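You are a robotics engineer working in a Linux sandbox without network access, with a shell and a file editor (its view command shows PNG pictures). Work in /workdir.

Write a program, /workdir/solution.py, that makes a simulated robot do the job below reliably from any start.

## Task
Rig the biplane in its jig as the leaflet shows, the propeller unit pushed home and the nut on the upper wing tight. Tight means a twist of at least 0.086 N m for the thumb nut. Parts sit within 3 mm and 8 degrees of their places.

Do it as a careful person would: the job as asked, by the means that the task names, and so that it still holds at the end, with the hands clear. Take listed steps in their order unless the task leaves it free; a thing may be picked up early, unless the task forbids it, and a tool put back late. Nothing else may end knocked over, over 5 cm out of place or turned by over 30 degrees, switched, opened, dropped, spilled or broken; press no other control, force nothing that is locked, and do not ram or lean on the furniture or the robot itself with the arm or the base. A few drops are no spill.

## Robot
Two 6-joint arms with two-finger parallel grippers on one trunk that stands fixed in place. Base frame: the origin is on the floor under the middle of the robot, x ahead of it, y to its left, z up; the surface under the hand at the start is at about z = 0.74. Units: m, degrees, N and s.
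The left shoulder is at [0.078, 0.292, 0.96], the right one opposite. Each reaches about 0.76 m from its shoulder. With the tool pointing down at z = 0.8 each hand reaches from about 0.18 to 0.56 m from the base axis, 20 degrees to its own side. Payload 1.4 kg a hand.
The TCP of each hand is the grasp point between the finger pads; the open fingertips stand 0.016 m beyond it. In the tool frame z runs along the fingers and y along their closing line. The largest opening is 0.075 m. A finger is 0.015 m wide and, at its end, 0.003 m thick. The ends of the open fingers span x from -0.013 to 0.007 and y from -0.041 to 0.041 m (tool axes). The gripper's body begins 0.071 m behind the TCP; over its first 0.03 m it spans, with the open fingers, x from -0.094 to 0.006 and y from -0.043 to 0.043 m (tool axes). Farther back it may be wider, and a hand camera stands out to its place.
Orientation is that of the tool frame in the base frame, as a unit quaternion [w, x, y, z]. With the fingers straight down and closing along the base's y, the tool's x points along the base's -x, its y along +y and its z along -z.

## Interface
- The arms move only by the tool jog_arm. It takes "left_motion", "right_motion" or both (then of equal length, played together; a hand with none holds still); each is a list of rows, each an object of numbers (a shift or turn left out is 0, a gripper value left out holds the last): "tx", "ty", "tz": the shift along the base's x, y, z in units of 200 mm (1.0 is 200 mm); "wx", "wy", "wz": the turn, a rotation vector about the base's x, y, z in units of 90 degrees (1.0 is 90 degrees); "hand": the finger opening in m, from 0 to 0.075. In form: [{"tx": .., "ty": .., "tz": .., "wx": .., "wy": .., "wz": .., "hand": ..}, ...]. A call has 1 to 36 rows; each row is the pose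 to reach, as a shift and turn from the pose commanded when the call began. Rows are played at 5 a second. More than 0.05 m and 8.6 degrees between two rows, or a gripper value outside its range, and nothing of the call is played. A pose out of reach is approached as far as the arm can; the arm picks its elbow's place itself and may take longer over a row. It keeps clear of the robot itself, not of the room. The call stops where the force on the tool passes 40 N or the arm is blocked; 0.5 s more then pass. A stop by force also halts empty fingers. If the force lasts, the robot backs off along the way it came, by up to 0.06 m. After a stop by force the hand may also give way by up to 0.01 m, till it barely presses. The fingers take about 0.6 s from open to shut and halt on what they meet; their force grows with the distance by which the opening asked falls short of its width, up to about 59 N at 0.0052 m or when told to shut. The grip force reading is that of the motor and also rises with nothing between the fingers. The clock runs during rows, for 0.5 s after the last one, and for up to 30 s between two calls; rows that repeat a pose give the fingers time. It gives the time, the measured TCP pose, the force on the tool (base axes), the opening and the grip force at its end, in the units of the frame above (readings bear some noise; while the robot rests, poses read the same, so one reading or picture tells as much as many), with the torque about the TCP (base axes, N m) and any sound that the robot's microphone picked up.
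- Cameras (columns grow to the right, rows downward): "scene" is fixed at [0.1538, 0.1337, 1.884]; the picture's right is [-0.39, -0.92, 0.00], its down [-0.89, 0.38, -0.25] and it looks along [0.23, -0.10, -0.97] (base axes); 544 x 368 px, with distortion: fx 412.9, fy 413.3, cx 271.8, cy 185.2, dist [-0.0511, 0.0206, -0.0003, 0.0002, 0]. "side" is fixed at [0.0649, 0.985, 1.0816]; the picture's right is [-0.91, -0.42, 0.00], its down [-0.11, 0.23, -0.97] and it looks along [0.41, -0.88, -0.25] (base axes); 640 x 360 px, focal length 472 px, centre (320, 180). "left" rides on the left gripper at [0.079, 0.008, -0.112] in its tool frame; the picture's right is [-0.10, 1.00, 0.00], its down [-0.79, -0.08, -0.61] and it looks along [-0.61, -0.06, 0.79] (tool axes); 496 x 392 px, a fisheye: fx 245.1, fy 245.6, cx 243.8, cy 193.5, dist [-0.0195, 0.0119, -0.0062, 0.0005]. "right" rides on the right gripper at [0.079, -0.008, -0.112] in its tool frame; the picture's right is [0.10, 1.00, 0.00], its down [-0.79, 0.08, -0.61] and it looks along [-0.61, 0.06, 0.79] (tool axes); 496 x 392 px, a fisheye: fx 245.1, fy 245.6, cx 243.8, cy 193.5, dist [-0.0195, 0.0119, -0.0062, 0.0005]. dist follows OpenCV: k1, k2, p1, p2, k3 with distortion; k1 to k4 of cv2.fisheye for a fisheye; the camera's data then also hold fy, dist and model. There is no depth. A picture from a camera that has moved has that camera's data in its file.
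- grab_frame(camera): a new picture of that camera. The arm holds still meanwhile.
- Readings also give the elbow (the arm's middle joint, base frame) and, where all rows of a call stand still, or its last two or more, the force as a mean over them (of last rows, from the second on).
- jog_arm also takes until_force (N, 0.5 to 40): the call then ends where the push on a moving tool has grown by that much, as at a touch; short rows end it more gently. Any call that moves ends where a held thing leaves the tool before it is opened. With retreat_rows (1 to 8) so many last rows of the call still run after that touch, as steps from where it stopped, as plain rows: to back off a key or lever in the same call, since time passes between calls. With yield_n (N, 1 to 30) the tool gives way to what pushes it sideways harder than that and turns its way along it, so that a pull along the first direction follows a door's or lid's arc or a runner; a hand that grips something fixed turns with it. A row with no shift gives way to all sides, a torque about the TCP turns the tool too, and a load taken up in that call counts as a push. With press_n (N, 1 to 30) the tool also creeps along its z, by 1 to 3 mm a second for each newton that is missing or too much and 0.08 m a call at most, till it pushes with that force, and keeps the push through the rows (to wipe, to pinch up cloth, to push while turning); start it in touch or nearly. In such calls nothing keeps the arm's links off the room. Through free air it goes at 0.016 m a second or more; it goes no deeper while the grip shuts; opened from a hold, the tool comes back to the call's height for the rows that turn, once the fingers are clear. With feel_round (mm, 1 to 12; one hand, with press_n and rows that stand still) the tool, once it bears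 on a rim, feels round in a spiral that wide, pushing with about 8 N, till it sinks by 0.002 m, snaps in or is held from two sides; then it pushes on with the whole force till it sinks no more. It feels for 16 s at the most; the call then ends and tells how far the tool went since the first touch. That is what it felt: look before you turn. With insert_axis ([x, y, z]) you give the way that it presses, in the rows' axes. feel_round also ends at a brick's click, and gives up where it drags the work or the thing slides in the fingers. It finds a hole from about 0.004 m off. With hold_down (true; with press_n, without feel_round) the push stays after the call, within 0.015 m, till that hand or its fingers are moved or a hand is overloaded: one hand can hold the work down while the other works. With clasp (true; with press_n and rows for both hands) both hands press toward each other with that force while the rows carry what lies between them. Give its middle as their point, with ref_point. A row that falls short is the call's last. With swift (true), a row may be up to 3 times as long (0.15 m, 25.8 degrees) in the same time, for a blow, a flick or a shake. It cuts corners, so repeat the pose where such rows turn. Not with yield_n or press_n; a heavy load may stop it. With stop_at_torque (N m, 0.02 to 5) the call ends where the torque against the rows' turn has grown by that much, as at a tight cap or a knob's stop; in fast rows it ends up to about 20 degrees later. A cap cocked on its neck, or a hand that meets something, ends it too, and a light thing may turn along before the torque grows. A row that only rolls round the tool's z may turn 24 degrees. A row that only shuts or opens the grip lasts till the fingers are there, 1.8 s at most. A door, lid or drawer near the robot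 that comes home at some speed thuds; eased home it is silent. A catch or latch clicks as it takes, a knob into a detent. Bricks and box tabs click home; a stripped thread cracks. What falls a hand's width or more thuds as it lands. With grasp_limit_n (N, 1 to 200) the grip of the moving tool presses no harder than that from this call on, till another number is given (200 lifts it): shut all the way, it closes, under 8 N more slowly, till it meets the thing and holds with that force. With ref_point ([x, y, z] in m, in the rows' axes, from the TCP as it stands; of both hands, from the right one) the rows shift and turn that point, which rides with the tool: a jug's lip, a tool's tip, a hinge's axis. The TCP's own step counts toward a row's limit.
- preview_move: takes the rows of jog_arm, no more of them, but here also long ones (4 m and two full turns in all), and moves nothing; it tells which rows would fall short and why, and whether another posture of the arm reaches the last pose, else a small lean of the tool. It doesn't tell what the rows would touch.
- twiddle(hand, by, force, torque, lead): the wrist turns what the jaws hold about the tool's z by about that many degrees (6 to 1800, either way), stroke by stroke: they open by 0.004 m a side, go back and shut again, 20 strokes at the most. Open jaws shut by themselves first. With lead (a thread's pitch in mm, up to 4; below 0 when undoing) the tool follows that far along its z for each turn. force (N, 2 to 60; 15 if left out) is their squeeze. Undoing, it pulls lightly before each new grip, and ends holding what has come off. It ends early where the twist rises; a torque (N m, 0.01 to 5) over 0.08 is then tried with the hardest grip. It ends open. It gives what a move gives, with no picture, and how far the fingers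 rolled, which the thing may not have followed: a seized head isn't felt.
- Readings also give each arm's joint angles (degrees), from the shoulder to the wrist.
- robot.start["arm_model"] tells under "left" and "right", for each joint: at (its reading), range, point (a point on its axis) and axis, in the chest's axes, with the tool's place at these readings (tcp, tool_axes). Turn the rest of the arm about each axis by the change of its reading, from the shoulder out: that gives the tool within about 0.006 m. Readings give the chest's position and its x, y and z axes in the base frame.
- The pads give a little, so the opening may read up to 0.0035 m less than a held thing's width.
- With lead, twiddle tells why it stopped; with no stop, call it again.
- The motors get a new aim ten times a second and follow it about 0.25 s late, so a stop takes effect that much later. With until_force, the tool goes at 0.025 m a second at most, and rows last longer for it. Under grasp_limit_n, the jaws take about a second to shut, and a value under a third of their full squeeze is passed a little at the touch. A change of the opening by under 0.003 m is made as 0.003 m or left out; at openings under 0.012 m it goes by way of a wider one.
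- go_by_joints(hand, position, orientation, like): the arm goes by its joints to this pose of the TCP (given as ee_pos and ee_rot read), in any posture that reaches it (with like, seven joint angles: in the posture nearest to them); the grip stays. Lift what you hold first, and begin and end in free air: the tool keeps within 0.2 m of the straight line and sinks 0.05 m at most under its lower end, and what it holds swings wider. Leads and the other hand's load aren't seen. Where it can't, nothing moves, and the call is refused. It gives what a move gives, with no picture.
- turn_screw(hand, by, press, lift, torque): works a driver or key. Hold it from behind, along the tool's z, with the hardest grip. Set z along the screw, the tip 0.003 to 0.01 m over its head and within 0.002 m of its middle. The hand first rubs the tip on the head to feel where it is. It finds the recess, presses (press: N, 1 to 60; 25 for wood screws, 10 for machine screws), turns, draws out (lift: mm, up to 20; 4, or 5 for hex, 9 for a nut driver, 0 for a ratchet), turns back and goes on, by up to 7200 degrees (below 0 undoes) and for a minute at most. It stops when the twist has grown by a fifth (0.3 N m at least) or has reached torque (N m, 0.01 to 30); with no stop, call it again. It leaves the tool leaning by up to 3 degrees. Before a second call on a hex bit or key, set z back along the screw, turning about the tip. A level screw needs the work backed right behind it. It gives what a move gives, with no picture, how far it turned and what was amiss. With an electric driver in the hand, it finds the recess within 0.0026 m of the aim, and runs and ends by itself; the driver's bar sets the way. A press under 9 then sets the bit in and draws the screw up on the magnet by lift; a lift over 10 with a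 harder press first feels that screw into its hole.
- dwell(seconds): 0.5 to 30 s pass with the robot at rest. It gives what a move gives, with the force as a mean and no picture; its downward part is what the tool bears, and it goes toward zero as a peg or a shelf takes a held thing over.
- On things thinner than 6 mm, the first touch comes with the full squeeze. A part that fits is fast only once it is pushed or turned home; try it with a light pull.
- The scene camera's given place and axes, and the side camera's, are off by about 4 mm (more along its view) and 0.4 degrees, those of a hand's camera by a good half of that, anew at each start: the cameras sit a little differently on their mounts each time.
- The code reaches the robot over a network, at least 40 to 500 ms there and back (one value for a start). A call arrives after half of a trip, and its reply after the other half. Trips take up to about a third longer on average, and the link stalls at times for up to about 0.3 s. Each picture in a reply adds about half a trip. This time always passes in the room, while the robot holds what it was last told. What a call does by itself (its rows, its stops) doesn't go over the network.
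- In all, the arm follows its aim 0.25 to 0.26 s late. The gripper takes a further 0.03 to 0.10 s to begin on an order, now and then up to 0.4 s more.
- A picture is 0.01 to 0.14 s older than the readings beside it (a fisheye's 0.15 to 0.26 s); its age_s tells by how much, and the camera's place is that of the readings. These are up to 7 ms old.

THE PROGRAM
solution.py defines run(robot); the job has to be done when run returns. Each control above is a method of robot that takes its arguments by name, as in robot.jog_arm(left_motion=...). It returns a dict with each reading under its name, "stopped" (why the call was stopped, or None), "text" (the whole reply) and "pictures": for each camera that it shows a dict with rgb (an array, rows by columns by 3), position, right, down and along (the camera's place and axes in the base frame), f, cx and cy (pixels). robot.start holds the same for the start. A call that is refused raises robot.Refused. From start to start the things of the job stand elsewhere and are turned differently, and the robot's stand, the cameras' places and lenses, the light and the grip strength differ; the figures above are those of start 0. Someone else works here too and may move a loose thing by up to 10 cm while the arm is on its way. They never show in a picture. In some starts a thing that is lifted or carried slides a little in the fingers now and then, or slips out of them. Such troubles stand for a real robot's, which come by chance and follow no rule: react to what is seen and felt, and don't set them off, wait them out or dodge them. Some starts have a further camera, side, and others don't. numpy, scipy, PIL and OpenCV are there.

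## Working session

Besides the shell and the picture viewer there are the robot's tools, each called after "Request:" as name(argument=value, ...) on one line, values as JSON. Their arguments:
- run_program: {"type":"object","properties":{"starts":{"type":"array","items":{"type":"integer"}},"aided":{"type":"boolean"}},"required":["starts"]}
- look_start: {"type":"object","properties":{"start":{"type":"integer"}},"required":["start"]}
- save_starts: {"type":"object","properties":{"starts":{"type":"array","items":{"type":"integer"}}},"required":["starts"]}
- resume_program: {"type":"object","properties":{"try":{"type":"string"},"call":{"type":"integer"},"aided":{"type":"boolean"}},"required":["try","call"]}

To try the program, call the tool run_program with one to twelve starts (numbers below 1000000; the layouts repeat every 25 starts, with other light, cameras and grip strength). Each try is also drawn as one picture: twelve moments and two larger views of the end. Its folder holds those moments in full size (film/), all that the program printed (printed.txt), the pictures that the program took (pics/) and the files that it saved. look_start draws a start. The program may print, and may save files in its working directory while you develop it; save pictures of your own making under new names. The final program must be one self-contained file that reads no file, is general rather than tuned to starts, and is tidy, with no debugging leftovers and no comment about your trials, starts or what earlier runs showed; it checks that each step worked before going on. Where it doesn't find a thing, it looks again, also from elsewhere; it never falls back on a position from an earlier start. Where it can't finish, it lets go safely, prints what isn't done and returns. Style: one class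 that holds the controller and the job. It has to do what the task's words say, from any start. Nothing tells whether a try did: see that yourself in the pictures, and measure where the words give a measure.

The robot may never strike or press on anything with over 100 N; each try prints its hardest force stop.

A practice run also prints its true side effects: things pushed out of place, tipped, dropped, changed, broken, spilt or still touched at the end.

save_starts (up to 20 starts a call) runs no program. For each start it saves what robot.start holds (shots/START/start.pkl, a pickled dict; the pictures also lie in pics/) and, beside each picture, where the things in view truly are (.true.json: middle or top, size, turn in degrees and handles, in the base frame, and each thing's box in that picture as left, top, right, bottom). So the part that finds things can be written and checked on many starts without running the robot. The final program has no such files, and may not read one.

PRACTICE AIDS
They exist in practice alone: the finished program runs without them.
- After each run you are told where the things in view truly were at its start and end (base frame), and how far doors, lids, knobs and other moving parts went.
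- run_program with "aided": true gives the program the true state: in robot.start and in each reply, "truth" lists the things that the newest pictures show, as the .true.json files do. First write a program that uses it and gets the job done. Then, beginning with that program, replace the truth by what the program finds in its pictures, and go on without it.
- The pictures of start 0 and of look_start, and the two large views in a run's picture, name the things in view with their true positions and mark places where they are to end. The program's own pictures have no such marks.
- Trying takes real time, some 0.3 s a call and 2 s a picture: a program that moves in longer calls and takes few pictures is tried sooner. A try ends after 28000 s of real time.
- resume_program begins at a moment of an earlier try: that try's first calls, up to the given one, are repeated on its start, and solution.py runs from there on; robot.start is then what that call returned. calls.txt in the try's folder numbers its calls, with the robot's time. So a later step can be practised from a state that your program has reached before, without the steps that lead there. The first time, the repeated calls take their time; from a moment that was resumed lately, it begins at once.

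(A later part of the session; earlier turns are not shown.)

```bash
cd /workdir && cat src/c_vision.py src/d_kit.py
```

```text
# ------------------------------------------------------------------ vision

def lens_of(picture):
    return Bag(focal=np.array([picture["f"], picture.get("fy", picture["f"])]), centre=np.array([picture["cx"], picture["cy"]]),
               fisheye=picture.get("model") == "fisheye", k=np.array(picture.get("dist", np.zeros(5)), float),
               size=np.array(picture["rgb"].shape[1::-1]))


def camera_pose(picture):
    axes = Rotation.from_matrix(np.array([picture["right"], picture["down"], picture["along"]]).T)
    return pose(picture["position"], axes.as_rotvec())


def project(lens, points):
    """Pixels of points in the camera's frame."""
    k = lens.k
    if lens.fisheye:
        r = np.hypot(points[..., 0], points[..., 1]) + 1e-12
        angle = np.arctan2(r, points[..., 2])
        s = np.minimum(angle * angle, 2.2)
        m = points[..., :2] * (angle * (1 + s * (k[0] + s * (k[1] + s * (k[2] + s * k[3])))) / r)[..., None]
    else:
        m = points[..., :2] / np.maximum(points[..., 2:], 1e-3)
        x, y = m[..., 0], m[..., 1]
        s = np.minimum(x * x + y * y, 1.5)
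        m = m * (1 + s * (k[0] + s * (k[1] + s * k[4])))[..., None] + np.stack(
            [2 * k[2] * x * y + k[3] * (s + 2 * x * x), k[2] * (s + 2 * y * y) + 2 * k[3] * x * y], -1)
    return m * lens.focal + lens.centre


def rays_of(lens, pixels):
    m, k = (pixels - lens.centre) / lens.focal, lens.k
    if lens.fisheye:
        angle = r = norm(m) + 1e-12
        for _ in range(4):
            s = np.minimum(angle * angle, 2.2)
            angle = r / (1 + s * (k[0] + s * (k[1] + s * (k[2] + s * k[3]))))
        return np.concatenate([m * (np.sin(angle) / r)[..., None], np.cos(angle)[..., None]], -1)
    rays = np.concatenate([m, np.ones_like(m[..., :1])], -1)
    for _ in range(4):
        rays[..., :2] += (pixels - project(lens, rays)) / lens.focal
    return unit(rays)


def in_picture(lens, pixels):
    inside = (pixels > 4).all(-1) & (pixels < lens.size - 5).all(-1)
    return inside & (norm(pixels - lens.centre) < 1.02 * lens.focal[0]) if lens.fisheye else inside


def cones(centres, radii, rays):
    """Which rays from the origin meet which balls."""
    far = norm(centres)
    limit = np.where(far > radii, np.sqrt(np.maximum(far**2 - radii**2, 0)), -9)
    return centres @ rays.T >= limit[:, None]


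def cast(bodies, eye, rays):
    """What each ray of a camera meets first among bodies (shape, pose)."""
    n = len(rays)
    hit = Bag(body=np.full(n, -1), face=np.zeros(n, int), depth=np.full(n, 9.0), colour=np.full((n, 3), np.nan), normal=np.zeros((n, 3)))
    back = inverse(eye)
    middles = apply(back, [apply(place, shape.middle) for shape, place in bodies])
    for i, near in enumerate(cones(middles, np.array([shape.radius for shape, _ in bodies]), rays)):
        if not near.any():
            continue
        (shape, place), near = bodies[i], np.flatnonzero(near)
        own = inverse(place) @ eye
        ways, gaps = rays[near] @ own[:3, :3].T, shape.offsets - shape.normals @ own[:3, 3]
        maybe = cones(shape.centres - own[:3, 3], shape.radii, ways)
        for s in np.flatnonzero(maybe.any(1)):
            faces, k = shape.solids[s].faces, near[maybe[s]]
            slope = shape.normals[faces] @ ways[maybe[s]].T + 1e-12
            depth = gaps[faces, None] / slope
            entry = np.where(slope < 0, depth, -9)
            face, entry = entry.argmax(0), entry.max(0)
            nearer = (entry < np.where(slope >= 0, depth, 9).min(0)) & (entry > 0) & (entry < hit.depth[k])
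            k = k[nearer]
            hit.depth[k], hit.face[k], hit.body[k] = entry[nearer], faces.start + face[nearer], i
    for i in np.unique(hit.body[hit.body >= 0]):
        (shape, place), k = bodies[i], hit.body == i
        hit.normal[k] = shape.normals[hit.face[k]] @ place[:3, :3].T
        hit.colour[k] = shape.colours[hit.face[k]] * (0.68 + 0.32 * hit.normal[k, 2:])
    return hit


def subset(bag, keep):
    return Bag(**{key: value[keep] for key, value in vars(bag).items()})


def tone(colour):
    return np.log(np.maximum(colour, 0) + 12)


def chroma(tones):
    return tones - tones.mean(-1, keepdims=True)


def edge_points(shape, own, lens, spacing):
    """Points along the edges that a model, posed in the camera's frame, turns to the camera."""
    front = shape.normals @ inverse(own)[:3, 3] > shape.offsets
    first, second = front[shape.edges[:, 2]], front[shape.edges[:, 3]]
    edges = shape.edges[(first ^ second) | (first & second & shape.sharp)]
    a, b = apply(own, shape.corners[edges[:, 0]]), apply(own, shape.corners[edges[:, 1]])
    arc = np.arccos(np.clip((unit(a) * unit(b)).sum(1), -1, 1))
    length = arc * lens.focal[0]
    due = length / np.minimum(spacing * np.sqrt(np.maximum(length / 60, 1)), np.maximum(length, 2))
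    count = np.where(due < 1, np.diff(np.floor(np.cumsum(due * (due < 1))), prepend=0), np.round(due)).astype(int)
    e = np.repeat(np.arange(len(edges)), count)
    share = (np.arange(len(e)) - np.repeat(np.cumsum(count) - count, count) + 0.5) / count[e]
    near, far = np.sin((1 - share) * arc[e]) / norm(a)[e], np.sin(share * arc[e]) / norm(b)[e]
    share = far / (near + far)
    points = a[e] + share[:, None] * (b - a)[e]
    pixel = project(lens, points)
    normal = unit(project(lens, points + 1e-4 * (b - a)[e]) - pixel)[:, ::-1] * [-1, 1]
    found = Bag(edge=edges[e], share=share, point=apply(inverse(own), points), pixel=pixel, normal=normal, depth=norm(points), length=length[e])
    return subset(found, (points[:, 2] > 0.4 * found.depth) & in_picture(lens, pixel))


def outline(bodies, wanted, lens, eye, spacing, ignored=()):
    """The visible edge points of some bodies, with the tones expected on their two sides."""
    parts = [edge_points(bodies[i][0], inverse(eye) @ bodies[i][1], lens, spacing) for i in wanted]
    edges = Bag(**{key: np.concatenate([vars(part)[key] for part in parts]) for key in vars(parts[0])})
    edges.body = np.repeat(wanted, [len(part.depth) for part in parts])
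    probes = edges.pixel[:, None] + np.array([-2, -0.4, 0.4, 2])[:, None] * edges.normal[:, None]
    hit = cast(bodies, eye, rays_of(lens, probes).reshape(-1, 3))
    body, face, depth = hit.body.reshape(-1, 4), hit.face.reshape(-1, 4)[:, 1:3], hit.depth.reshape(-1, 4)[:, 1:3]
    tones, normal = tone(hit.colour).reshape(-1, 4, 3), hit.normal.reshape(-1, 4, 3)
    own = (body[:, 1:3] == edges.body[:, None]) & ((face == edges.edge[:, 2:3]) | (face == edges.edge[:, 3:]))
    shows = ~(np.abs(tones[:, 2] - tones[:, 1]).max(1) < 0.03) | (np.ptp(depth, axis=1) > 4 * MM) | ((normal[:, 1] * normal[:, 2]).sum(1) < 0.8)
    outer, inner = tones[:, [0, 3]], tones[:, [1, 2]]
    edges.sides = np.where(np.isnan(outer), inner, (outer + inner) / 2)
    edges.weight = 1 / (1 + 4 * np.nan_to_num(np.abs(outer - inner)).max((1, 2)))
    edges.contrast = np.nan_to_num(np.abs(edges.sides[:, 1] - edges.sides[:, 0]).max(1), nan=0.3)
    return subset(edges, own.any(1) & shows & (depth.min(1) > 0.97 * edges.depth) & ~np.isin(body, ignored).any(1))


def match(image, edges, reach, tint):
    """Adds to edge points the likeliest steps of colour along their normals, and how well these fit."""
    step, gap = (0.5, 3) if reach < 10 else (1.0, 2)
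    along = np.arange(-reach - (gap + 1) * step, reach + (gap + 1.1) * step, step)
    points = edges.pixel[:, None] + along[:, None] * edges.normal[:, None]
    aside = (edges.normal[:, ::-1] * [1, -1] * np.clip(edges.length / 5, 0.3, 1.3)[:, None])[:, None]
    profile = sum(cv2.remap(image, (points + k * aside).astype(np.float32), None, cv2.INTER_CUBIC, borderMode=cv2.BORDER_REPLICATE)
                  for k in (-1, 0, 1)) / 3
    slope = norm(profile[:, gap + 1:1 - gap] - profile[:, gap - 1:-gap - 1]) / (2 * step)
    before, here, after = slope[:, :-2], slope[:, 1:-1], slope[:, 2:]
    offsets = along[gap + 1:-gap - 1] + step * 0.5 * (before - after) / np.minimum(before - 2 * here + after, -1e-6)
    strength = ((here >= before) & (here > after)) * here**2 / (here**2 + 7**2)
    peaks = np.argsort(-strength, 1)[:, :max(4, int(reach / 2))]
    rows = np.arange(len(peaks))[:, None]
    seen = tone(np.stack([profile[rows, peaks + 1], profile[rows, peaks + 1 + 2 * gap]], 2)) - tint
    known = ~np.isnan(edges.sides[:, None, :, 0])
    expected = np.nan_to_num(edges.sides)[:, None]
    rise = 0.8 * (expected[:, :, 1] - expected[:, :, 0])
    miss, vivid = seen[:, :, 1] - seen[:, :, 0] - rise, norm(chroma(rise))
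    cost = (norm(chroma(miss)) / (0.09 + 0.35 * vivid))**2 + (miss.mean(2) / (0.3 + 0.35 * np.abs(rise.mean(2))))**2
    each = (norm(chroma(seen - expected)) / (0.2 + 0.3 * vivid[..., None]))**2 + ((seen - expected).mean(3) / 0.7)**2
    cost = np.where(known.all(2), cost + 0.4 * each.sum(2), 1 + (each * known).sum(2))
    edges.offsets, edges.scores = offsets[rows, peaks], strength[rows, peaks] * np.exp(-cost / 2)
    return edges


def choose(edges, moved, sigma):
    """How far edge points that have moved along their normals are from their steps, and how surely."""
    miss = edges.offsets - moved[:, None]
    odds = edges.scores * np.exp(-0.5 * (miss / sigma)**2)
    total = odds.sum(1)
    return (odds * miss).sum(1) / (total + 1e-12), total / (total + 0.08)


def edge_slopes(lens, eye, points, normals):
    """Pixels of points, and how they move along their normals as the points move about the origin."""
    local = apply(inverse(eye), points)
    pixels = project(lens, local + 1e-5 * np.vstack([0 * X, X, Y, Z])[:, None])
    slope = ((pixels[1:] - pixels[0]) * normals).sum(2).T / 1e-5 @ eye[:3, :3].T
    return pixels[0], np.c_[slope, np.cross(points, slope)]


def best_step(edges, slopes, covariance, rng):
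    """The likeliest small motion of edge points, searched among draws from its covariance."""
    values, vectors = np.linalg.eigh(covariance)
    root = vectors * np.sqrt(np.maximum(values, 0))
    moves = slopes @ root
    spread, span = np.sqrt((moves**2).sum(1).mean()), int(np.abs(edges.offsets[edges.scores > 0]).max(initial=0)) + 8
    grid, rows = np.arange(-2 * span, 2 * span + 1) / 2, np.arange(len(moves))
    draws = 1.2 * rng.normal(size=(2500, 6))
    draws[0] = 0
    for width in np.geomspace(np.clip(spread / 3.5, 0.9, 4.5), 0.9, 4):
        odds = (edges.scores[:, None] * np.exp(-0.5 * ((edges.offsets[:, None] - grid[:, None]) / width)**2)).max(2)
        table = np.log1p(odds / 0.15) * edges.weight[:, None]**0.5
        cells = np.clip(np.rint(2 * (draws @ moves.T + span)).astype(int), 0, len(grid) - 1)
        merit = table[rows, cells].sum(1) * 0.3 - 0.5 * (draws**2).sum(1)
        elite = draws[np.argsort(-merit)[:25]]
        scatter = np.linalg.cholesky(np.linalg.inv(moves.T @ moves / len(moves) / (0.4 * width)**2 + 6 * np.eye(6)))
        draws = np.vstack([elite, np.repeat(elite, 24, 0) + rng.normal(size=(600, 6)) @ scatter.T])
    return root @ elite[0]


# -------------------------------------------------------------- height maps

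MAP_ORIGIN, MAP_CELLS = np.array([-0.1, -0.92]), (1120, 1840)


def height_map(bodies):
    """The highest point over each square millimetre of the room."""
    heights = np.zeros(MAP_CELLS, np.float32)
    for shape, place in bodies:
        normals = shape.normals @ place[:3, :3].T
        offsets = shape.offsets + normals @ place[:3, 3]
        for solid in shape.solids:
            if solid.flat:
                continue
            points = apply(place, solid.points)
            cells = (points[:, :2] - MAP_ORIGIN) / MM
            low, high = np.clip([np.floor(cells.min(0)), np.ceil(cells.max(0)) + 1], 0, MAP_CELLS).astype(int)
            if (high <= low).any():
                continue
            x, y = (np.float32(MAP_ORIGIN[k] + MM * np.arange(low[k], high[k])) for k in (0, 1))
            top = np.full(high - low, points[:, 2].max(), np.float32)
            for normal, offset in zip(normals[solid.faces], offsets[solid.faces]):
                if 0.15 < normal[2] < 0.99999:
                    top = np.minimum(top, (offset - normal[0] * x[:, None] - normal[1] * y) / normal[2])
            inside = np.zeros(high - low, np.uint8)
            cv2.fillConvexPoly(inside, cv2.convexHull(np.rint(16 * (cells - low)[:, ::-1]).astype(np.int32)), 1, shift=4)
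            patch = heights[low[0]:high[0], low[1]:high[1]]
            patch[:] = np.maximum(patch, top * inside)
    return {0: (heights, 1)}


def height_at(terrain, points, radius=0.0):
    """The highest point within about a radius of each of the points."""
    radius = int(round(1.25**np.round(np.log(radius / MM) / np.log(1.25)))) if radius >= 0.5 * MM else 0
    if radius not in terrain:
        heights, cell = terrain[0]
        while cell * 6 <= radius and cell < 16:
            heights, cell = np.maximum(heights[::2], heights[1::2]), cell * 2
            heights = np.maximum(heights[:, ::2], heights[:, 1::2])
        size = 2 * int(round(radius / cell)) + 1
        terrain[radius] = cv2.dilate(heights, cv2.getStructuringElement(cv2.MORPH_ELLIPSE, (size, size))), cell
    heights, cell = terrain[radius]
    i, j = (np.clip(((points[..., k] - MAP_ORIGIN[k]) / MM + 0.5).astype(int) // cell, 0, heights.shape[k] - 1) for k in (0, 1))
    return heights[i, j]


# --------------------------------------------------------------------- kit

# Where the things are laid out, in mm from the jig, and how loosely (mm, degrees).
FIXTURES = dict(
    jig=(jig, (0, 0, 0), 8, 1), bench=(bench, (0, 0, 0), 8, 1), rack=(rack, (-70, 305, 0), 8, 1), stand=(stand, (13, -215, 0), 8, 1),
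    tray=(tray, (72, -365, 0), 8, 1), leaflet=(leaflet, (245, -20, 0), 25, 3))


def site(centre, spread, yaw, width, slant=0, cost=0, count=2):
    """Where a part can be gripped (mm), the closing line's angle from y, and how far it may slant about y (degrees)."""
    return centre, spread, yaw, count, width, slant, cost


def part(model, paint, ups, sites, symmetry=(Z, 1, False), slack=0, holder=None, home=None):
    """A part: the ways it lies, its grips, its symmetry (axis, count, whether it flips), the tilt that it shrugs off, its holder."""
    return Bag(model=model, paint=paint, ups=ups, sites=sites, symmetry=symmetry, slack=slack, holder=holder, home=home)


def seat(on, at, depth, keys, way=-Z, slack=0):
    """A part's seat: on what and where it is, how deep the way in goes, and the points that have to meet their mates (mm)."""
    return Bag(on=on, at=at, depth=depth, keys=keys, way=way, slack=slack)


WING_SITES = [site((0, 0, 2), (0, 85, 0), 90, 52, 12)]
STRUT_SITES = [site((0, 0, 42), (3, 0, 12), 0, 3)]
PARTS = {
    "lower wing": part(lower_wing, "red", [Z, -Z], WING_SITES, holder="rack", home=(0, 0, 14.8)),
    "fuselage": part(fuselage, "blue", [(-0.26, 0, 0.97), (-0.17, 0, 0.98), Z, (0, 0.94, 0.3), (0, -0.94, 0.3)],
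                     [site((-5, 0, 18), (40, 0, 6), 0, 26)] * 3 + [site((100, 0, 22), (22, 0, 3), 0, 14.8, cost=2)], slack=12),
    "tailplane": part(tailplane, "red", [Z, -Z], [site((0.5, 0, 1.5), (0, 32, 0), 90, 37.5, 18)], holder="rack", home=(162, 0, 14.8)),
    "fin": part(fin, "cream", [Y, -Y], [site((4, 0, 35), (7, 0, 9), 0, 3)], holder="tray", home=(0, -36, 5)),
    "propeller": part(propeller, "orange", [Z, -Z], [site((-11, 0, 1), (5, 0, 5), 0, 21)], (X, 2, False), 12),
    "pylon": part(pylon, "birch", [Z, Y, X], [site((0, 0, 11), (10, 0, 7), 0, 12), site((0, 0, 11), (0, 3, 7), 90, 34, cost=1)], (Z, 2, True), 14),
    "left strut": part(strut, "walnut", [Y], STRUT_SITES, (Z, 2, False), holder="tray", home=(0, 36, 5)),
    "right strut": part(strut, "walnut", [Y], STRUT_SITES, (Z, 2, False), holder="tray", home=(0, 0, 5)),
    "upper wing": part(upper_wing, "cream", [Z, -Z], WING_SITES, holder="rack", home=(82, 0, 14.8)),
    "nut": part(nut, "yellow", [Z, Y], [site((0, 0, 6.5), (0, 0, 4.5), 0, 19, count=120)], (Z, 120, True), 25),
}
SEATS = {
    "lower wing": seat("jig", (0, 0, 44.7), 7, [(-12, -55, 0), (-12, 55, 0)]),
    "fuselage": seat("lower wing", (0, 0, 4), 5, [(-26, 0, -5), (60, 0, 5)]),
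    "tailplane": seat("fuselage", (118.5, 0, 28.2), 3.8, [(-13, 0, 0), (13, 0, 0)], slack=3),
    "fin": seat("fuselage", (118.5, 0, 15.3), 15.9, [(-6, 0, 0), (6, 0, 0)]),
    "propeller": seat("fuselage", (-55.2, 0, 11), 12.8, [(12.8, -6, 0), (12.8, 6, 0)], X),
    "pylon": seat("fuselage", (-2, 0, 28.2), 35.8, [(-9, 0, 0), (9, 0, 0)]),
    "left strut": seat("lower wing", (-2, 95.8, 4), 6.9, [(-7, 0, 0), (7, 0, 0)]),
    "right strut": seat("lower wing", (-2, -95.8, 4), 6.9, [(-7, 0, 0), (7, 0, 0)]),
    "upper wing": seat("fuselage", (-2, 0, 50.2), 13.8, [(-9, 0, 0), (9, 0, 0), (0, -60, 0), (0, 60, 0)]),
    "nut": seat("fuselage", (-11, 0, 54.2), 9.8, [(0, 0, 0)]),
}
TABLE, OPEN, SQUEEZE = 0.74, 0.075, 30
PARKED = np.array([25, -25, 30, 80, 0, 0]) * DEG
DRIFT = np.array([0.08, 0.08, 0.1, 0.2, 0.2, 0.2]) * DEG


def mismatch(seen, expected):
    """How badly tones seen fit tones expected, allowing for light and shade."""
    miss = seen - expected
    return (norm(chroma(miss)) / (0.13 + 0.22 * norm(chroma(expected))))**2 + (miss.mean(-1) / 0.55)**2
```

```bash
cd /workdir && cat src/e_sense.py
```

```text
class Rigger:
    """The controller of both arms and the job."""

    def __init__(self, robot):
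        self.robot, self.rng = robot, np.random.default_rng(0)
        self.nodes, self.state, self.covariance = {}, np.zeros(0), np.zeros((0, 0))
        self.shapes = {name: build(entry[0]()) for name, entry in FIXTURES.items()}
        self.shapes.update({name: build(part.model(), 5) for name, part in PARTS.items()})
        self.pieces = [Bag(link=link, jaw=jaw, shape=build(solids, spacing)) for link, jaw, spacing, solids in robot_pieces()]
        self.present, self.fitted, self.arms = [], [], {}
        start = robot.start
        self.lenses = {camera: lens_of(start["pictures"][camera]) for camera in HANDS + ("scene",)}
        self.add_node("scene", None, camera_pose(start["pictures"]["scene"]), six((5, 5, 10), 0.5))
        for hand in HANDS:
            shoulder = np.add(start["chest position"], start["arm_model"][hand]["point"][0] * (X + Y))
            self.add_node(hand + " base", None, pose(shoulder), six(12, 1))
            errors = self.add_states(np.r_[np.array([1, 1.5, 1.5, 3, 3, 3, 0.01, 0.05, 0.1, 0.3, 0.4, 0.4]) * DEG, DRIFT])
            self.state[errors][6:12] = np.array([0, 0.05, 0.1, 0.6, 0.7, 0.5]) * DEG
            self.arms[hand] = Bag(base=pose(shoulder), errors=errors, q=None, command=None, width=OPEN, opening=OPEN, load=None,
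                                  grip=None, bias=np.zeros(6), band=DEAD_BAND.copy(), pulses=np.array([PULSE, PULSE]))
            mount = inverse(self.read_pose(start, hand)) @ camera_pose(start["pictures"][hand])
            self.add_node(hand, hand + " tool", mount, six(1.8, 0.22))
        self.note(start)
        for name in self.shapes:
            self.add_node(name, None, pose(), six(1, 1))

    # ---- what is believed

    def add_states(self, sigmas):
        span = slice(len(self.state), len(self.state) + len(sigmas))
        self.state = np.r_[self.state, 0 * sigmas]
        self.covariance = np.pad(self.covariance, (0, len(sigmas)))
        self.covariance[span, span] = np.diag(sigmas**2)
        return span

    def learn(self, before, rows, misses, weights):
        """A step of the filter's iterated update.  Gives the covariance that it would leave."""
        weighted = rows.T * weights
        learnt = np.linalg.solve(np.eye(len(before)) + self.covariance @ weighted @ rows, self.covariance)
        self.state = before + learnt @ weighted @ (misses + rows @ (self.state - before))
        return (learnt + learnt.T) / 2

    def add_node(self, name, parent, anchor, sigmas):
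        self.nodes[name] = Bag(parent=parent, anchor=anchor, span=self.add_states(sigmas))

    def put(self, name, place, sigmas, parent=None):
        """Starts anew with the belief that a thing is at a pose, lying still or riding with a parent."""
        node = self.nodes[name]
        node.parent, node.anchor = parent, place if parent is None else inverse(self.where(parent)) @ place
        self.state[node.span], self.covariance[node.span], self.covariance[:, node.span] = 0, 0, 0
        self.loosen(name, sigmas)
        if name not in self.present:
            self.present.append(name)

    def loosen(self, name, sigmas):
        """Allows for a thing having shifted and turned about its middle."""
        node = self.nodes[name]
        middle = self.shapes[name].middle if name in self.shapes else np.zeros(3)
        root = lever(-node.anchor[:3, :3] @ middle) * sigmas
        self.covariance[node.span, node.span] += root @ root.T

    def forget(self, name):
        if name in self.present:
            self.present.remove(name)

    def held(self):
        return [arm.load for arm in self.arms.values()]

    def flex(self, hand, q):
        """How far the links truly are from the motors' angles."""
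        offset, sag, drift = self.state[self.arms[hand].errors].reshape(3, 6)
        return offset + drift + sag * weight_torques(links(np.eye(4), q + offset))

    def frames(self, hand, q=None):
        q = self.arms[hand].q if q is None else q
        return links(self.where(hand + " base"), q + self.flex(hand, q))

    def reach(self, hand, tools):
        """The motors' angles that truly bring the tool to poses."""
        q = joints_for(self.where(hand + " base"), tools)
        return q - self.flex(hand, q - self.state[self.arms[hand].errors][:6])

    def where(self, name):
        if name.endswith(" tool"):
            return self.frames(name.split()[0])[6]
        node = self.nodes[name]
        own = shifted(node.anchor, self.state[node.span])
        return own if node.parent is None else self.where(node.parent) @ own

    def slopes(self, name):
        """How a thing shifts and turns about the origin with the filter's state."""
        if name is None:
            return np.zeros((6, len(self.state)))
        if name.endswith(" tool"):
            hand = name.split()[0]
            frames, out = self.frames(hand), self.slopes(hand + " base")
            twists = screws(frames)
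            out[:, self.arms[hand].errors] = np.hstack([twists, twists * weight_torques(frames), twists])
            return out
        node = self.nodes[name]
        out, axes = self.slopes(node.parent), np.eye(3) if node.parent is None else self.where(node.parent)[:3, :3]
        out[:, node.span] = lever(-self.where(name)[:3, 3]) @ np.kron(np.eye(2), axes)
        return out

    def middle(self, name):
        return apply(self.where(name), self.shapes[name].middle)

    def doubt(self, name, reference="jig", covariance=None):
        """By how much a thing or a tool may be off from where it is believed to be beside another."""
        point, radius = (self.middle(name), self.shapes[name].radius) if name in self.shapes else (self.where(name)[:3, 3], 0.03)
        slopes = np.r_[1, 1, 1, [0.6 * radius] * 3][:, None] * (lever(point) @ (self.slopes(name) - self.slopes(reference)))
        return np.sqrt(np.trace(slopes @ (self.covariance if covariance is None else covariance) @ slopes.T))

    @staticmethod
    def read_pose(reply, hand):
        return pose(reply[hand + "_ee_pos"], Rotation.from_quat(np.roll(reply[hand + "_ee_rot"], -1)).as_rotvec())

    def note(self, reply):
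        """Takes in the readings of a reply."""
        for hand, arm in self.arms.items():
            q = (np.delete(reply[hand + "_joint angles"], 2) - [0, 0, 90, 0, 90, 0]) * JOINT_SIGNS[hand] * DEG
            frames, weights = links(arm.base, q), 1 / six(0.1, 0.05)
            system = np.vstack([weights[:, None] * (lever(frames[6, :3, 3]) @ screws(frames)), np.eye(6) / (0.035 * DEG)])
            misses = np.r_[weights * difference(self.read_pose(reply, hand), frames[6]), np.zeros(6)]
            self.assume(hand, q + np.linalg.lstsq(system, misses, rcond=None)[0])
            arm.width = reply[hand + "_gripper_width"]

    def assume(self, hand, q):
        """Has the arm at these angles; what was learnt about its last posture fades with the way."""
        arm = self.arms[hand]
        way = 0 if arm.q is None else norm(q - arm.q)
        arm.q, drift = q, slice(arm.errors.stop - 6, arm.errors.stop)
        kept = np.exp(-way / 0.8)
        self.state[drift] *= kept
        self.covariance[drift] *= kept
        self.covariance[:, drift] *= kept
        self.covariance[drift, drift] += np.diag(DRIFT**2) * (1 - kept**2)
        self.loosen(hand + " base", six(0.3, 0) * np.sqrt(way))

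    # ---- seeing

    def arm_bodies(self, hand):
        frames, half = self.frames(hand), self.arms[hand].width / 2
        return [(piece.shape, frames[piece.link] @ pose(piece.jaw * half * Y)) for piece in self.pieces]

    def bodies(self):
        """The shapes and poses of all that is known, and which of them have no edges to rely on."""
        bodies = [(self.shapes[name], self.where(name)) for name in self.present] + self.arm_bodies("left") + self.arm_bodies("right")
        return bodies, [i for i in range(len(bodies)) if i >= len(self.present) or self.present[i] == "leaflet"]

    def edges_of(self, camera, names, spacing):
        bodies, vague = self.bodies()
        wanted = [self.present.index(name) for name in names]
        return outline(bodies, wanted, self.lenses[camera], self.where(camera), spacing, [i for i in vague if i not in wanted])

    def edge_rows(self, camera, edges):
        """The edge points' pixels as now believed, and how they move along their normals with the state."""
        groups = [(edges.body == i, self.present[i]) for i in np.unique(edges.body)]
        points = np.zeros_like(edges.point)
        for k, name in groups:
            points[k] = apply(self.where(name), edges.point[k])
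        pixels, slopes = edge_slopes(self.lenses[camera], self.where(camera), points, edges.normal)
        rows, eye = np.zeros((len(points), len(self.state))), self.slopes(camera)
        for k, name in groups:
            rows[k] = slopes[k] @ (self.slopes(name) - eye)
        return pixels, slopes, rows

    def edge_noise(self, camera, edges, sigma=0.5):
        return (sigma**2 + (0.3 * MM * self.lenses[camera].focal[0] / edges.depth)**2) / edges.weight

    def shoot(self, camera):
        image = self.robot.grab_frame(camera=camera)["pictures"][camera]["rgb"].astype(np.float32)
        return Bag(camera=camera, lens=self.lenses[camera], image=image, tint=np.zeros(3), seen={})

    def render(self, shot, stride, name=None):
        """Pixels on a grid, all over the picture or round one thing, and what they are believed to show."""
        low, high = np.zeros(2), shot.lens.size
        if name:
            corners = project(shot.lens, apply(inverse(self.where(shot.camera)) @ self.where(name), self.shapes[name].corners))
            low, high = np.clip([corners.min(0), corners.max(0) + 1], 0, high)
            stride = max(stride, int(np.sqrt(np.prod(high - low) / 3000)))
        pixels = np.stack(np.meshgrid(*(np.arange(int(a), int(b), stride) for a, b in zip(low, high))), -1)
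        bodies, vague = self.bodies()
        hit = cast(bodies, self.where(shot.camera), rays_of(shot.lens, pixels.reshape(-1, 2)))
        hit.pixel, hit.grid, hit.area = pixels.reshape(-1, 2), pixels.shape[:2], stride**2
        hit.vague = np.isin(hit.body, vague) | ~in_picture(shot.lens, hit.pixel)
        hit.seen = tone(shot.image[hit.pixel[:, 1], hit.pixel[:, 0]]) - shot.tint
        return hit

    def balance(self, shot):
        """Finds the picture's brightness and colour cast."""
        hit = self.render(shot, 11)
        usable = (hit.body >= 0) & ~hit.vague
        if usable.sum() > 10:
            shot.tint = shot.tint + np.median(hit.seen[usable] - tone(hit.colour[usable]), 0)

    def fit(self, shot, names, least=0.3):
        """Fits things' edges to a picture and, if they fit well enough, learns from it.  Gives how well."""
        camera, before, covariance = shot.camera, self.state.copy(), self.covariance
        scale = 1
        for _ in range(3):
            edges = self.edges_of(camera, names, 9)
            if len(edges.depth) < 6:
                break
            _, slopes, _ = self.edge_rows(camera, edges)
            relative = self.slopes(names[0]) - self.slopes(camera)
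            loose = relative @ covariance @ relative.T
            spread = scale * np.sqrt(np.mean(((slopes @ loose) * slopes).sum(1)))
            if spread < 0.8:
                break
            step = best_step(match(shot.image, edges, int(min(3 * spread + 3, 48)), shot.tint), slopes, scale**2 * loose, self.rng)
            self.state = self.state + covariance @ relative.T @ np.linalg.solve(loose + 1e-12 * np.eye(6), step)
            if spread < 4:
                break
            scale *= 0.3
        for reach, sigmas in ((5, (2, 1.4, 1)), (3, (1, 0.7, 0.6))):
            edges = self.edges_of(camera, names, 5)
            if len(edges.depth) < 6:
                self.state = before
                return None
            match(shot.image, edges, reach, shot.tint)
            for sigma in sigmas:
                pixels, _, rows = self.edge_rows(camera, edges)
                miss, sure = choose(edges, ((pixels - edges.pixel) * edges.normal).sum(1), sigma)
                learnt = self.learn(before, rows, miss, sure / self.edge_noise(camera, edges, sigma))
        counts = np.minimum(edges.contrast / 0.4, 1) * edges.weight
        for i in np.unique(edges.body):
            k = edges.body == i
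            shot.seen[self.present[i]] = Bag(count=counts[k].sum(), fit=counts[k] @ sure[k] / (counts[k].sum() + 1e-9))
        quality = counts @ sure / (counts.sum() + 1)
        if quality >= least:
            self.covariance = learnt
        else:
            self.state = before
        return quality

    def find_fingers(self, shot):
        """Learns how a hand's camera sits from where it sees the rims of the fingers."""
        hand, before = shot.camera, self.state.copy()
        rims = np.array(FINGER_RIMS) * MM + self.arms[hand].width / 2 * Y
        rims = np.concatenate([rims, rims[:, ::-1] * [1, -1, 1]])
        points = apply(self.where(hand + " tool"), np.linspace(rims[:, :-1], rims[:, 1:], 9).reshape(9, -1, 3))
        middles = (points[1:] + points[:-1]).reshape(-1, 3) / 2
        sides = np.tile([tone(np.array(PAINTS["robot"])), [np.nan] * 3], (len(middles), 1, 1))
        for reach, sigma in ((9, 3), (6, 2), (4, 1.2), (3, 0.8)):
            ways = np.diff(project(shot.lens, apply(inverse(self.where(hand)), points)), axis=0).reshape(-1, 2)
            normals = unit(ways)[:, ::-1] * [-1, 1]
            pixels, slopes = edge_slopes(shot.lens, self.where(hand), middles, normals)
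            edges = match(shot.image, Bag(pixel=pixels, normal=normals, length=8 * norm(ways), sides=sides), reach, shot.tint)
            miss, sure = choose(edges, np.zeros(len(pixels)), sigma)
            learnt = self.learn(before, slopes @ (self.slopes(hand + " tool") - self.slopes(hand)), miss, sure / sigma**2)
        self.covariance = learnt

    def look(self, camera):
        """Takes a picture and learns from all the things that it shows."""
        shot = self.shoot(camera)
        self.balance(shot)
        parts = [name for name in self.present if name in PARTS]
        for name in parts:
            self.loosen(name, six(0.04, 0.03))
        doubts = {name: self.doubt(name) for name in self.present if name != "jig"}
        steady = ["jig"] + [name for name in doubts if doubts[name] < 1.5 * MM and name not in self.held() + ["leaflet"]]
        shot.quality = self.fit(shot, steady)
        self.balance(shot)
        for name in sorted(doubts, key=lambda name: name in PARTS):
            if name not in steady:
                self.fit(shot, [name], 0.4)
        return shot

    @staticmethod
    def sees(shot, name):
        """Whether a picture bears out that a thing is where it is believed to be."""
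        return name in shot.seen and shot.seen[name].count > 5 and shot.seen[name].fit > 0.3

    def evidence(self, shot, name):
        """For each of a part's paints, how much better each pixel fits it than what lies behind; and that scene."""
        self.forget(name)
        behind = self.render(shot, 2)
        expected = tone(behind.colour).reshape(behind.grid + (3,))
        seen = tone(cv2.blur(shot.image, (2, 2), anchor=(0, 0))[::2, ::2]) - shot.tint
        usual = np.nan_to_num([mismatch(seen, np.roll(expected, (i, j), (0, 1))) for i, j in ((0, 0), (1, 0), (-1, 0), (0, 1), (0, -1))], nan=3).min(0)
        usable = ~behind.vague.reshape(behind.grid)
        return {paint: np.clip(np.minimum(usual, 6) - np.minimum(mismatch(seen, tone(0.9 * np.array(PAINTS[paint]))), 6), -4, 4) * usable
                for paint in set(self.shapes[name].paints)}, behind

    def search(self, shot, name, near=None):
        """Looks for a loose part in a picture, anywhere on the bench or near a point.  Gives whether it was found."""
        shape, part, eye = self.shapes[name], PARTS[name], self.where(shot.camera)
        evidence, behind = self.evidence(shot, name)
        spots = apply(eye, rays_of(shot.lens, behind.pixel + 0.5) * behind.depth[:, None])
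        odds = np.maximum(cv2.blur(evidence[part.paint], (2, 2)).ravel() - 0.8, 0)**2
        odds *= (norm(np.maximum(np.abs(spots - self.middle("bench")) - np.ptp(self.shapes["bench"].corners, axis=0) / 2, 0)) < 0.12)
        if near is not None:
            odds *= norm(spots - near) < shape.radius + 0.06
        if odds.sum() < 4:
            return False
        terrain, some = self.terrain(), self.rng.permutation(len(shape.skin))[:120]
        points, paints = shape.skin[some], shape.skin_paints[some]

        def rest(places):
            world = apply(places, points)
            places[:, 2, 3] += (np.maximum(height_at(terrain, world), TABLE) - world[..., 2]).max(1)
            return places

        def merit(places):
            pixels = np.rint(project(shot.lens, apply(inverse(eye) @ places, points)) / 2 - 0.25).astype(int)
            u, v = np.clip(pixels, 0, np.array(behind.grid[::-1]) - 1).transpose(2, 0, 1)
            return sum(evidence[paint][v[:, paints == paint], u[:, paints == paint]].sum(1) for paint in set(paints))

        choices = []
        for up in part.ups:
            n = 2500
            places = turned(Z, self.rng.uniform(0, 2 * np.pi, n)) @ upright(up)
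            spot, anchor = spots[self.rng.choice(len(odds), n, p=odds / odds.sum())], self.rng.choice(points[paints == part.paint], n)
            ray = eye[:3, 3] - spot
            for _ in range(2):
                held = (places @ np.c_[anchor, np.ones(n)][..., None])[:, :3, 0]
                lift = np.clip(held[:, 2] - spot[:, 2], 0, 0.08) / ray[:, 2]
                places[:, :3, 3] += spot + lift[:, None] * ray - held
                places = rest(places)
            for size in (1, 0.6, 0.35, 0.2):
                elite = places[np.argsort(-merit(places))[:30]]
                steps = self.rng.normal(size=(360, 6)) * six((5, 5, 0), (5, 5, 12)) * size
                centred = shifted(np.repeat(elite, 12, 0) @ pose(shape.middle), steps) @ pose(-shape.middle)
                places = np.concatenate([elite, rest(centred)])
            choices.append(self.try_pose(shot, name, places[merit(places).argmax()], evidence))
        best = max(choices, key=lambda choice: choice.merit)
        self.forget(name)
        if best.merit > 0:
            self.put(name, best.place, six(1, 2))
            self.covariance[self.nodes[name].span, self.nodes[name].span] += best.covariance
        return best.merit > 0

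    def try_pose(self, shot, name, place, evidence):
        """Fits a part from a guessed pose, leaving the beliefs about all else as they are, and rates it."""
        span, coarse = self.nodes[name].span, max(1, norm(place[:3, 3] - self.where(shot.camera)[:3, 3]) / 0.5)
        self.put(name, place, six((3 * coarse, 3 * coarse, 1.5), (4, 4, 6)))
        state, covariance = self.state.copy(), self.covariance.copy()
        quality = self.fit(shot, [name], 0) or 0
        hit = self.render(shot, 1, name)
        own = (hit.body == self.present.index(name)) & in_picture(shot.lens, hit.pixel)
        paints, (u, v) = np.array(self.shapes[name].paints)[hit.face[own]], hit.pixel[own].T // 2
        total = sum(evidence[paint][v[paints == paint], u[paints == paint]].sum() for paint in set(paints))
        choice = Bag(place=self.where(name), covariance=self.covariance[span, span], merit=(total - 0.4 * own.sum()) * hit.area * quality)
        self.state, self.covariance = state, covariance
        return choice
```

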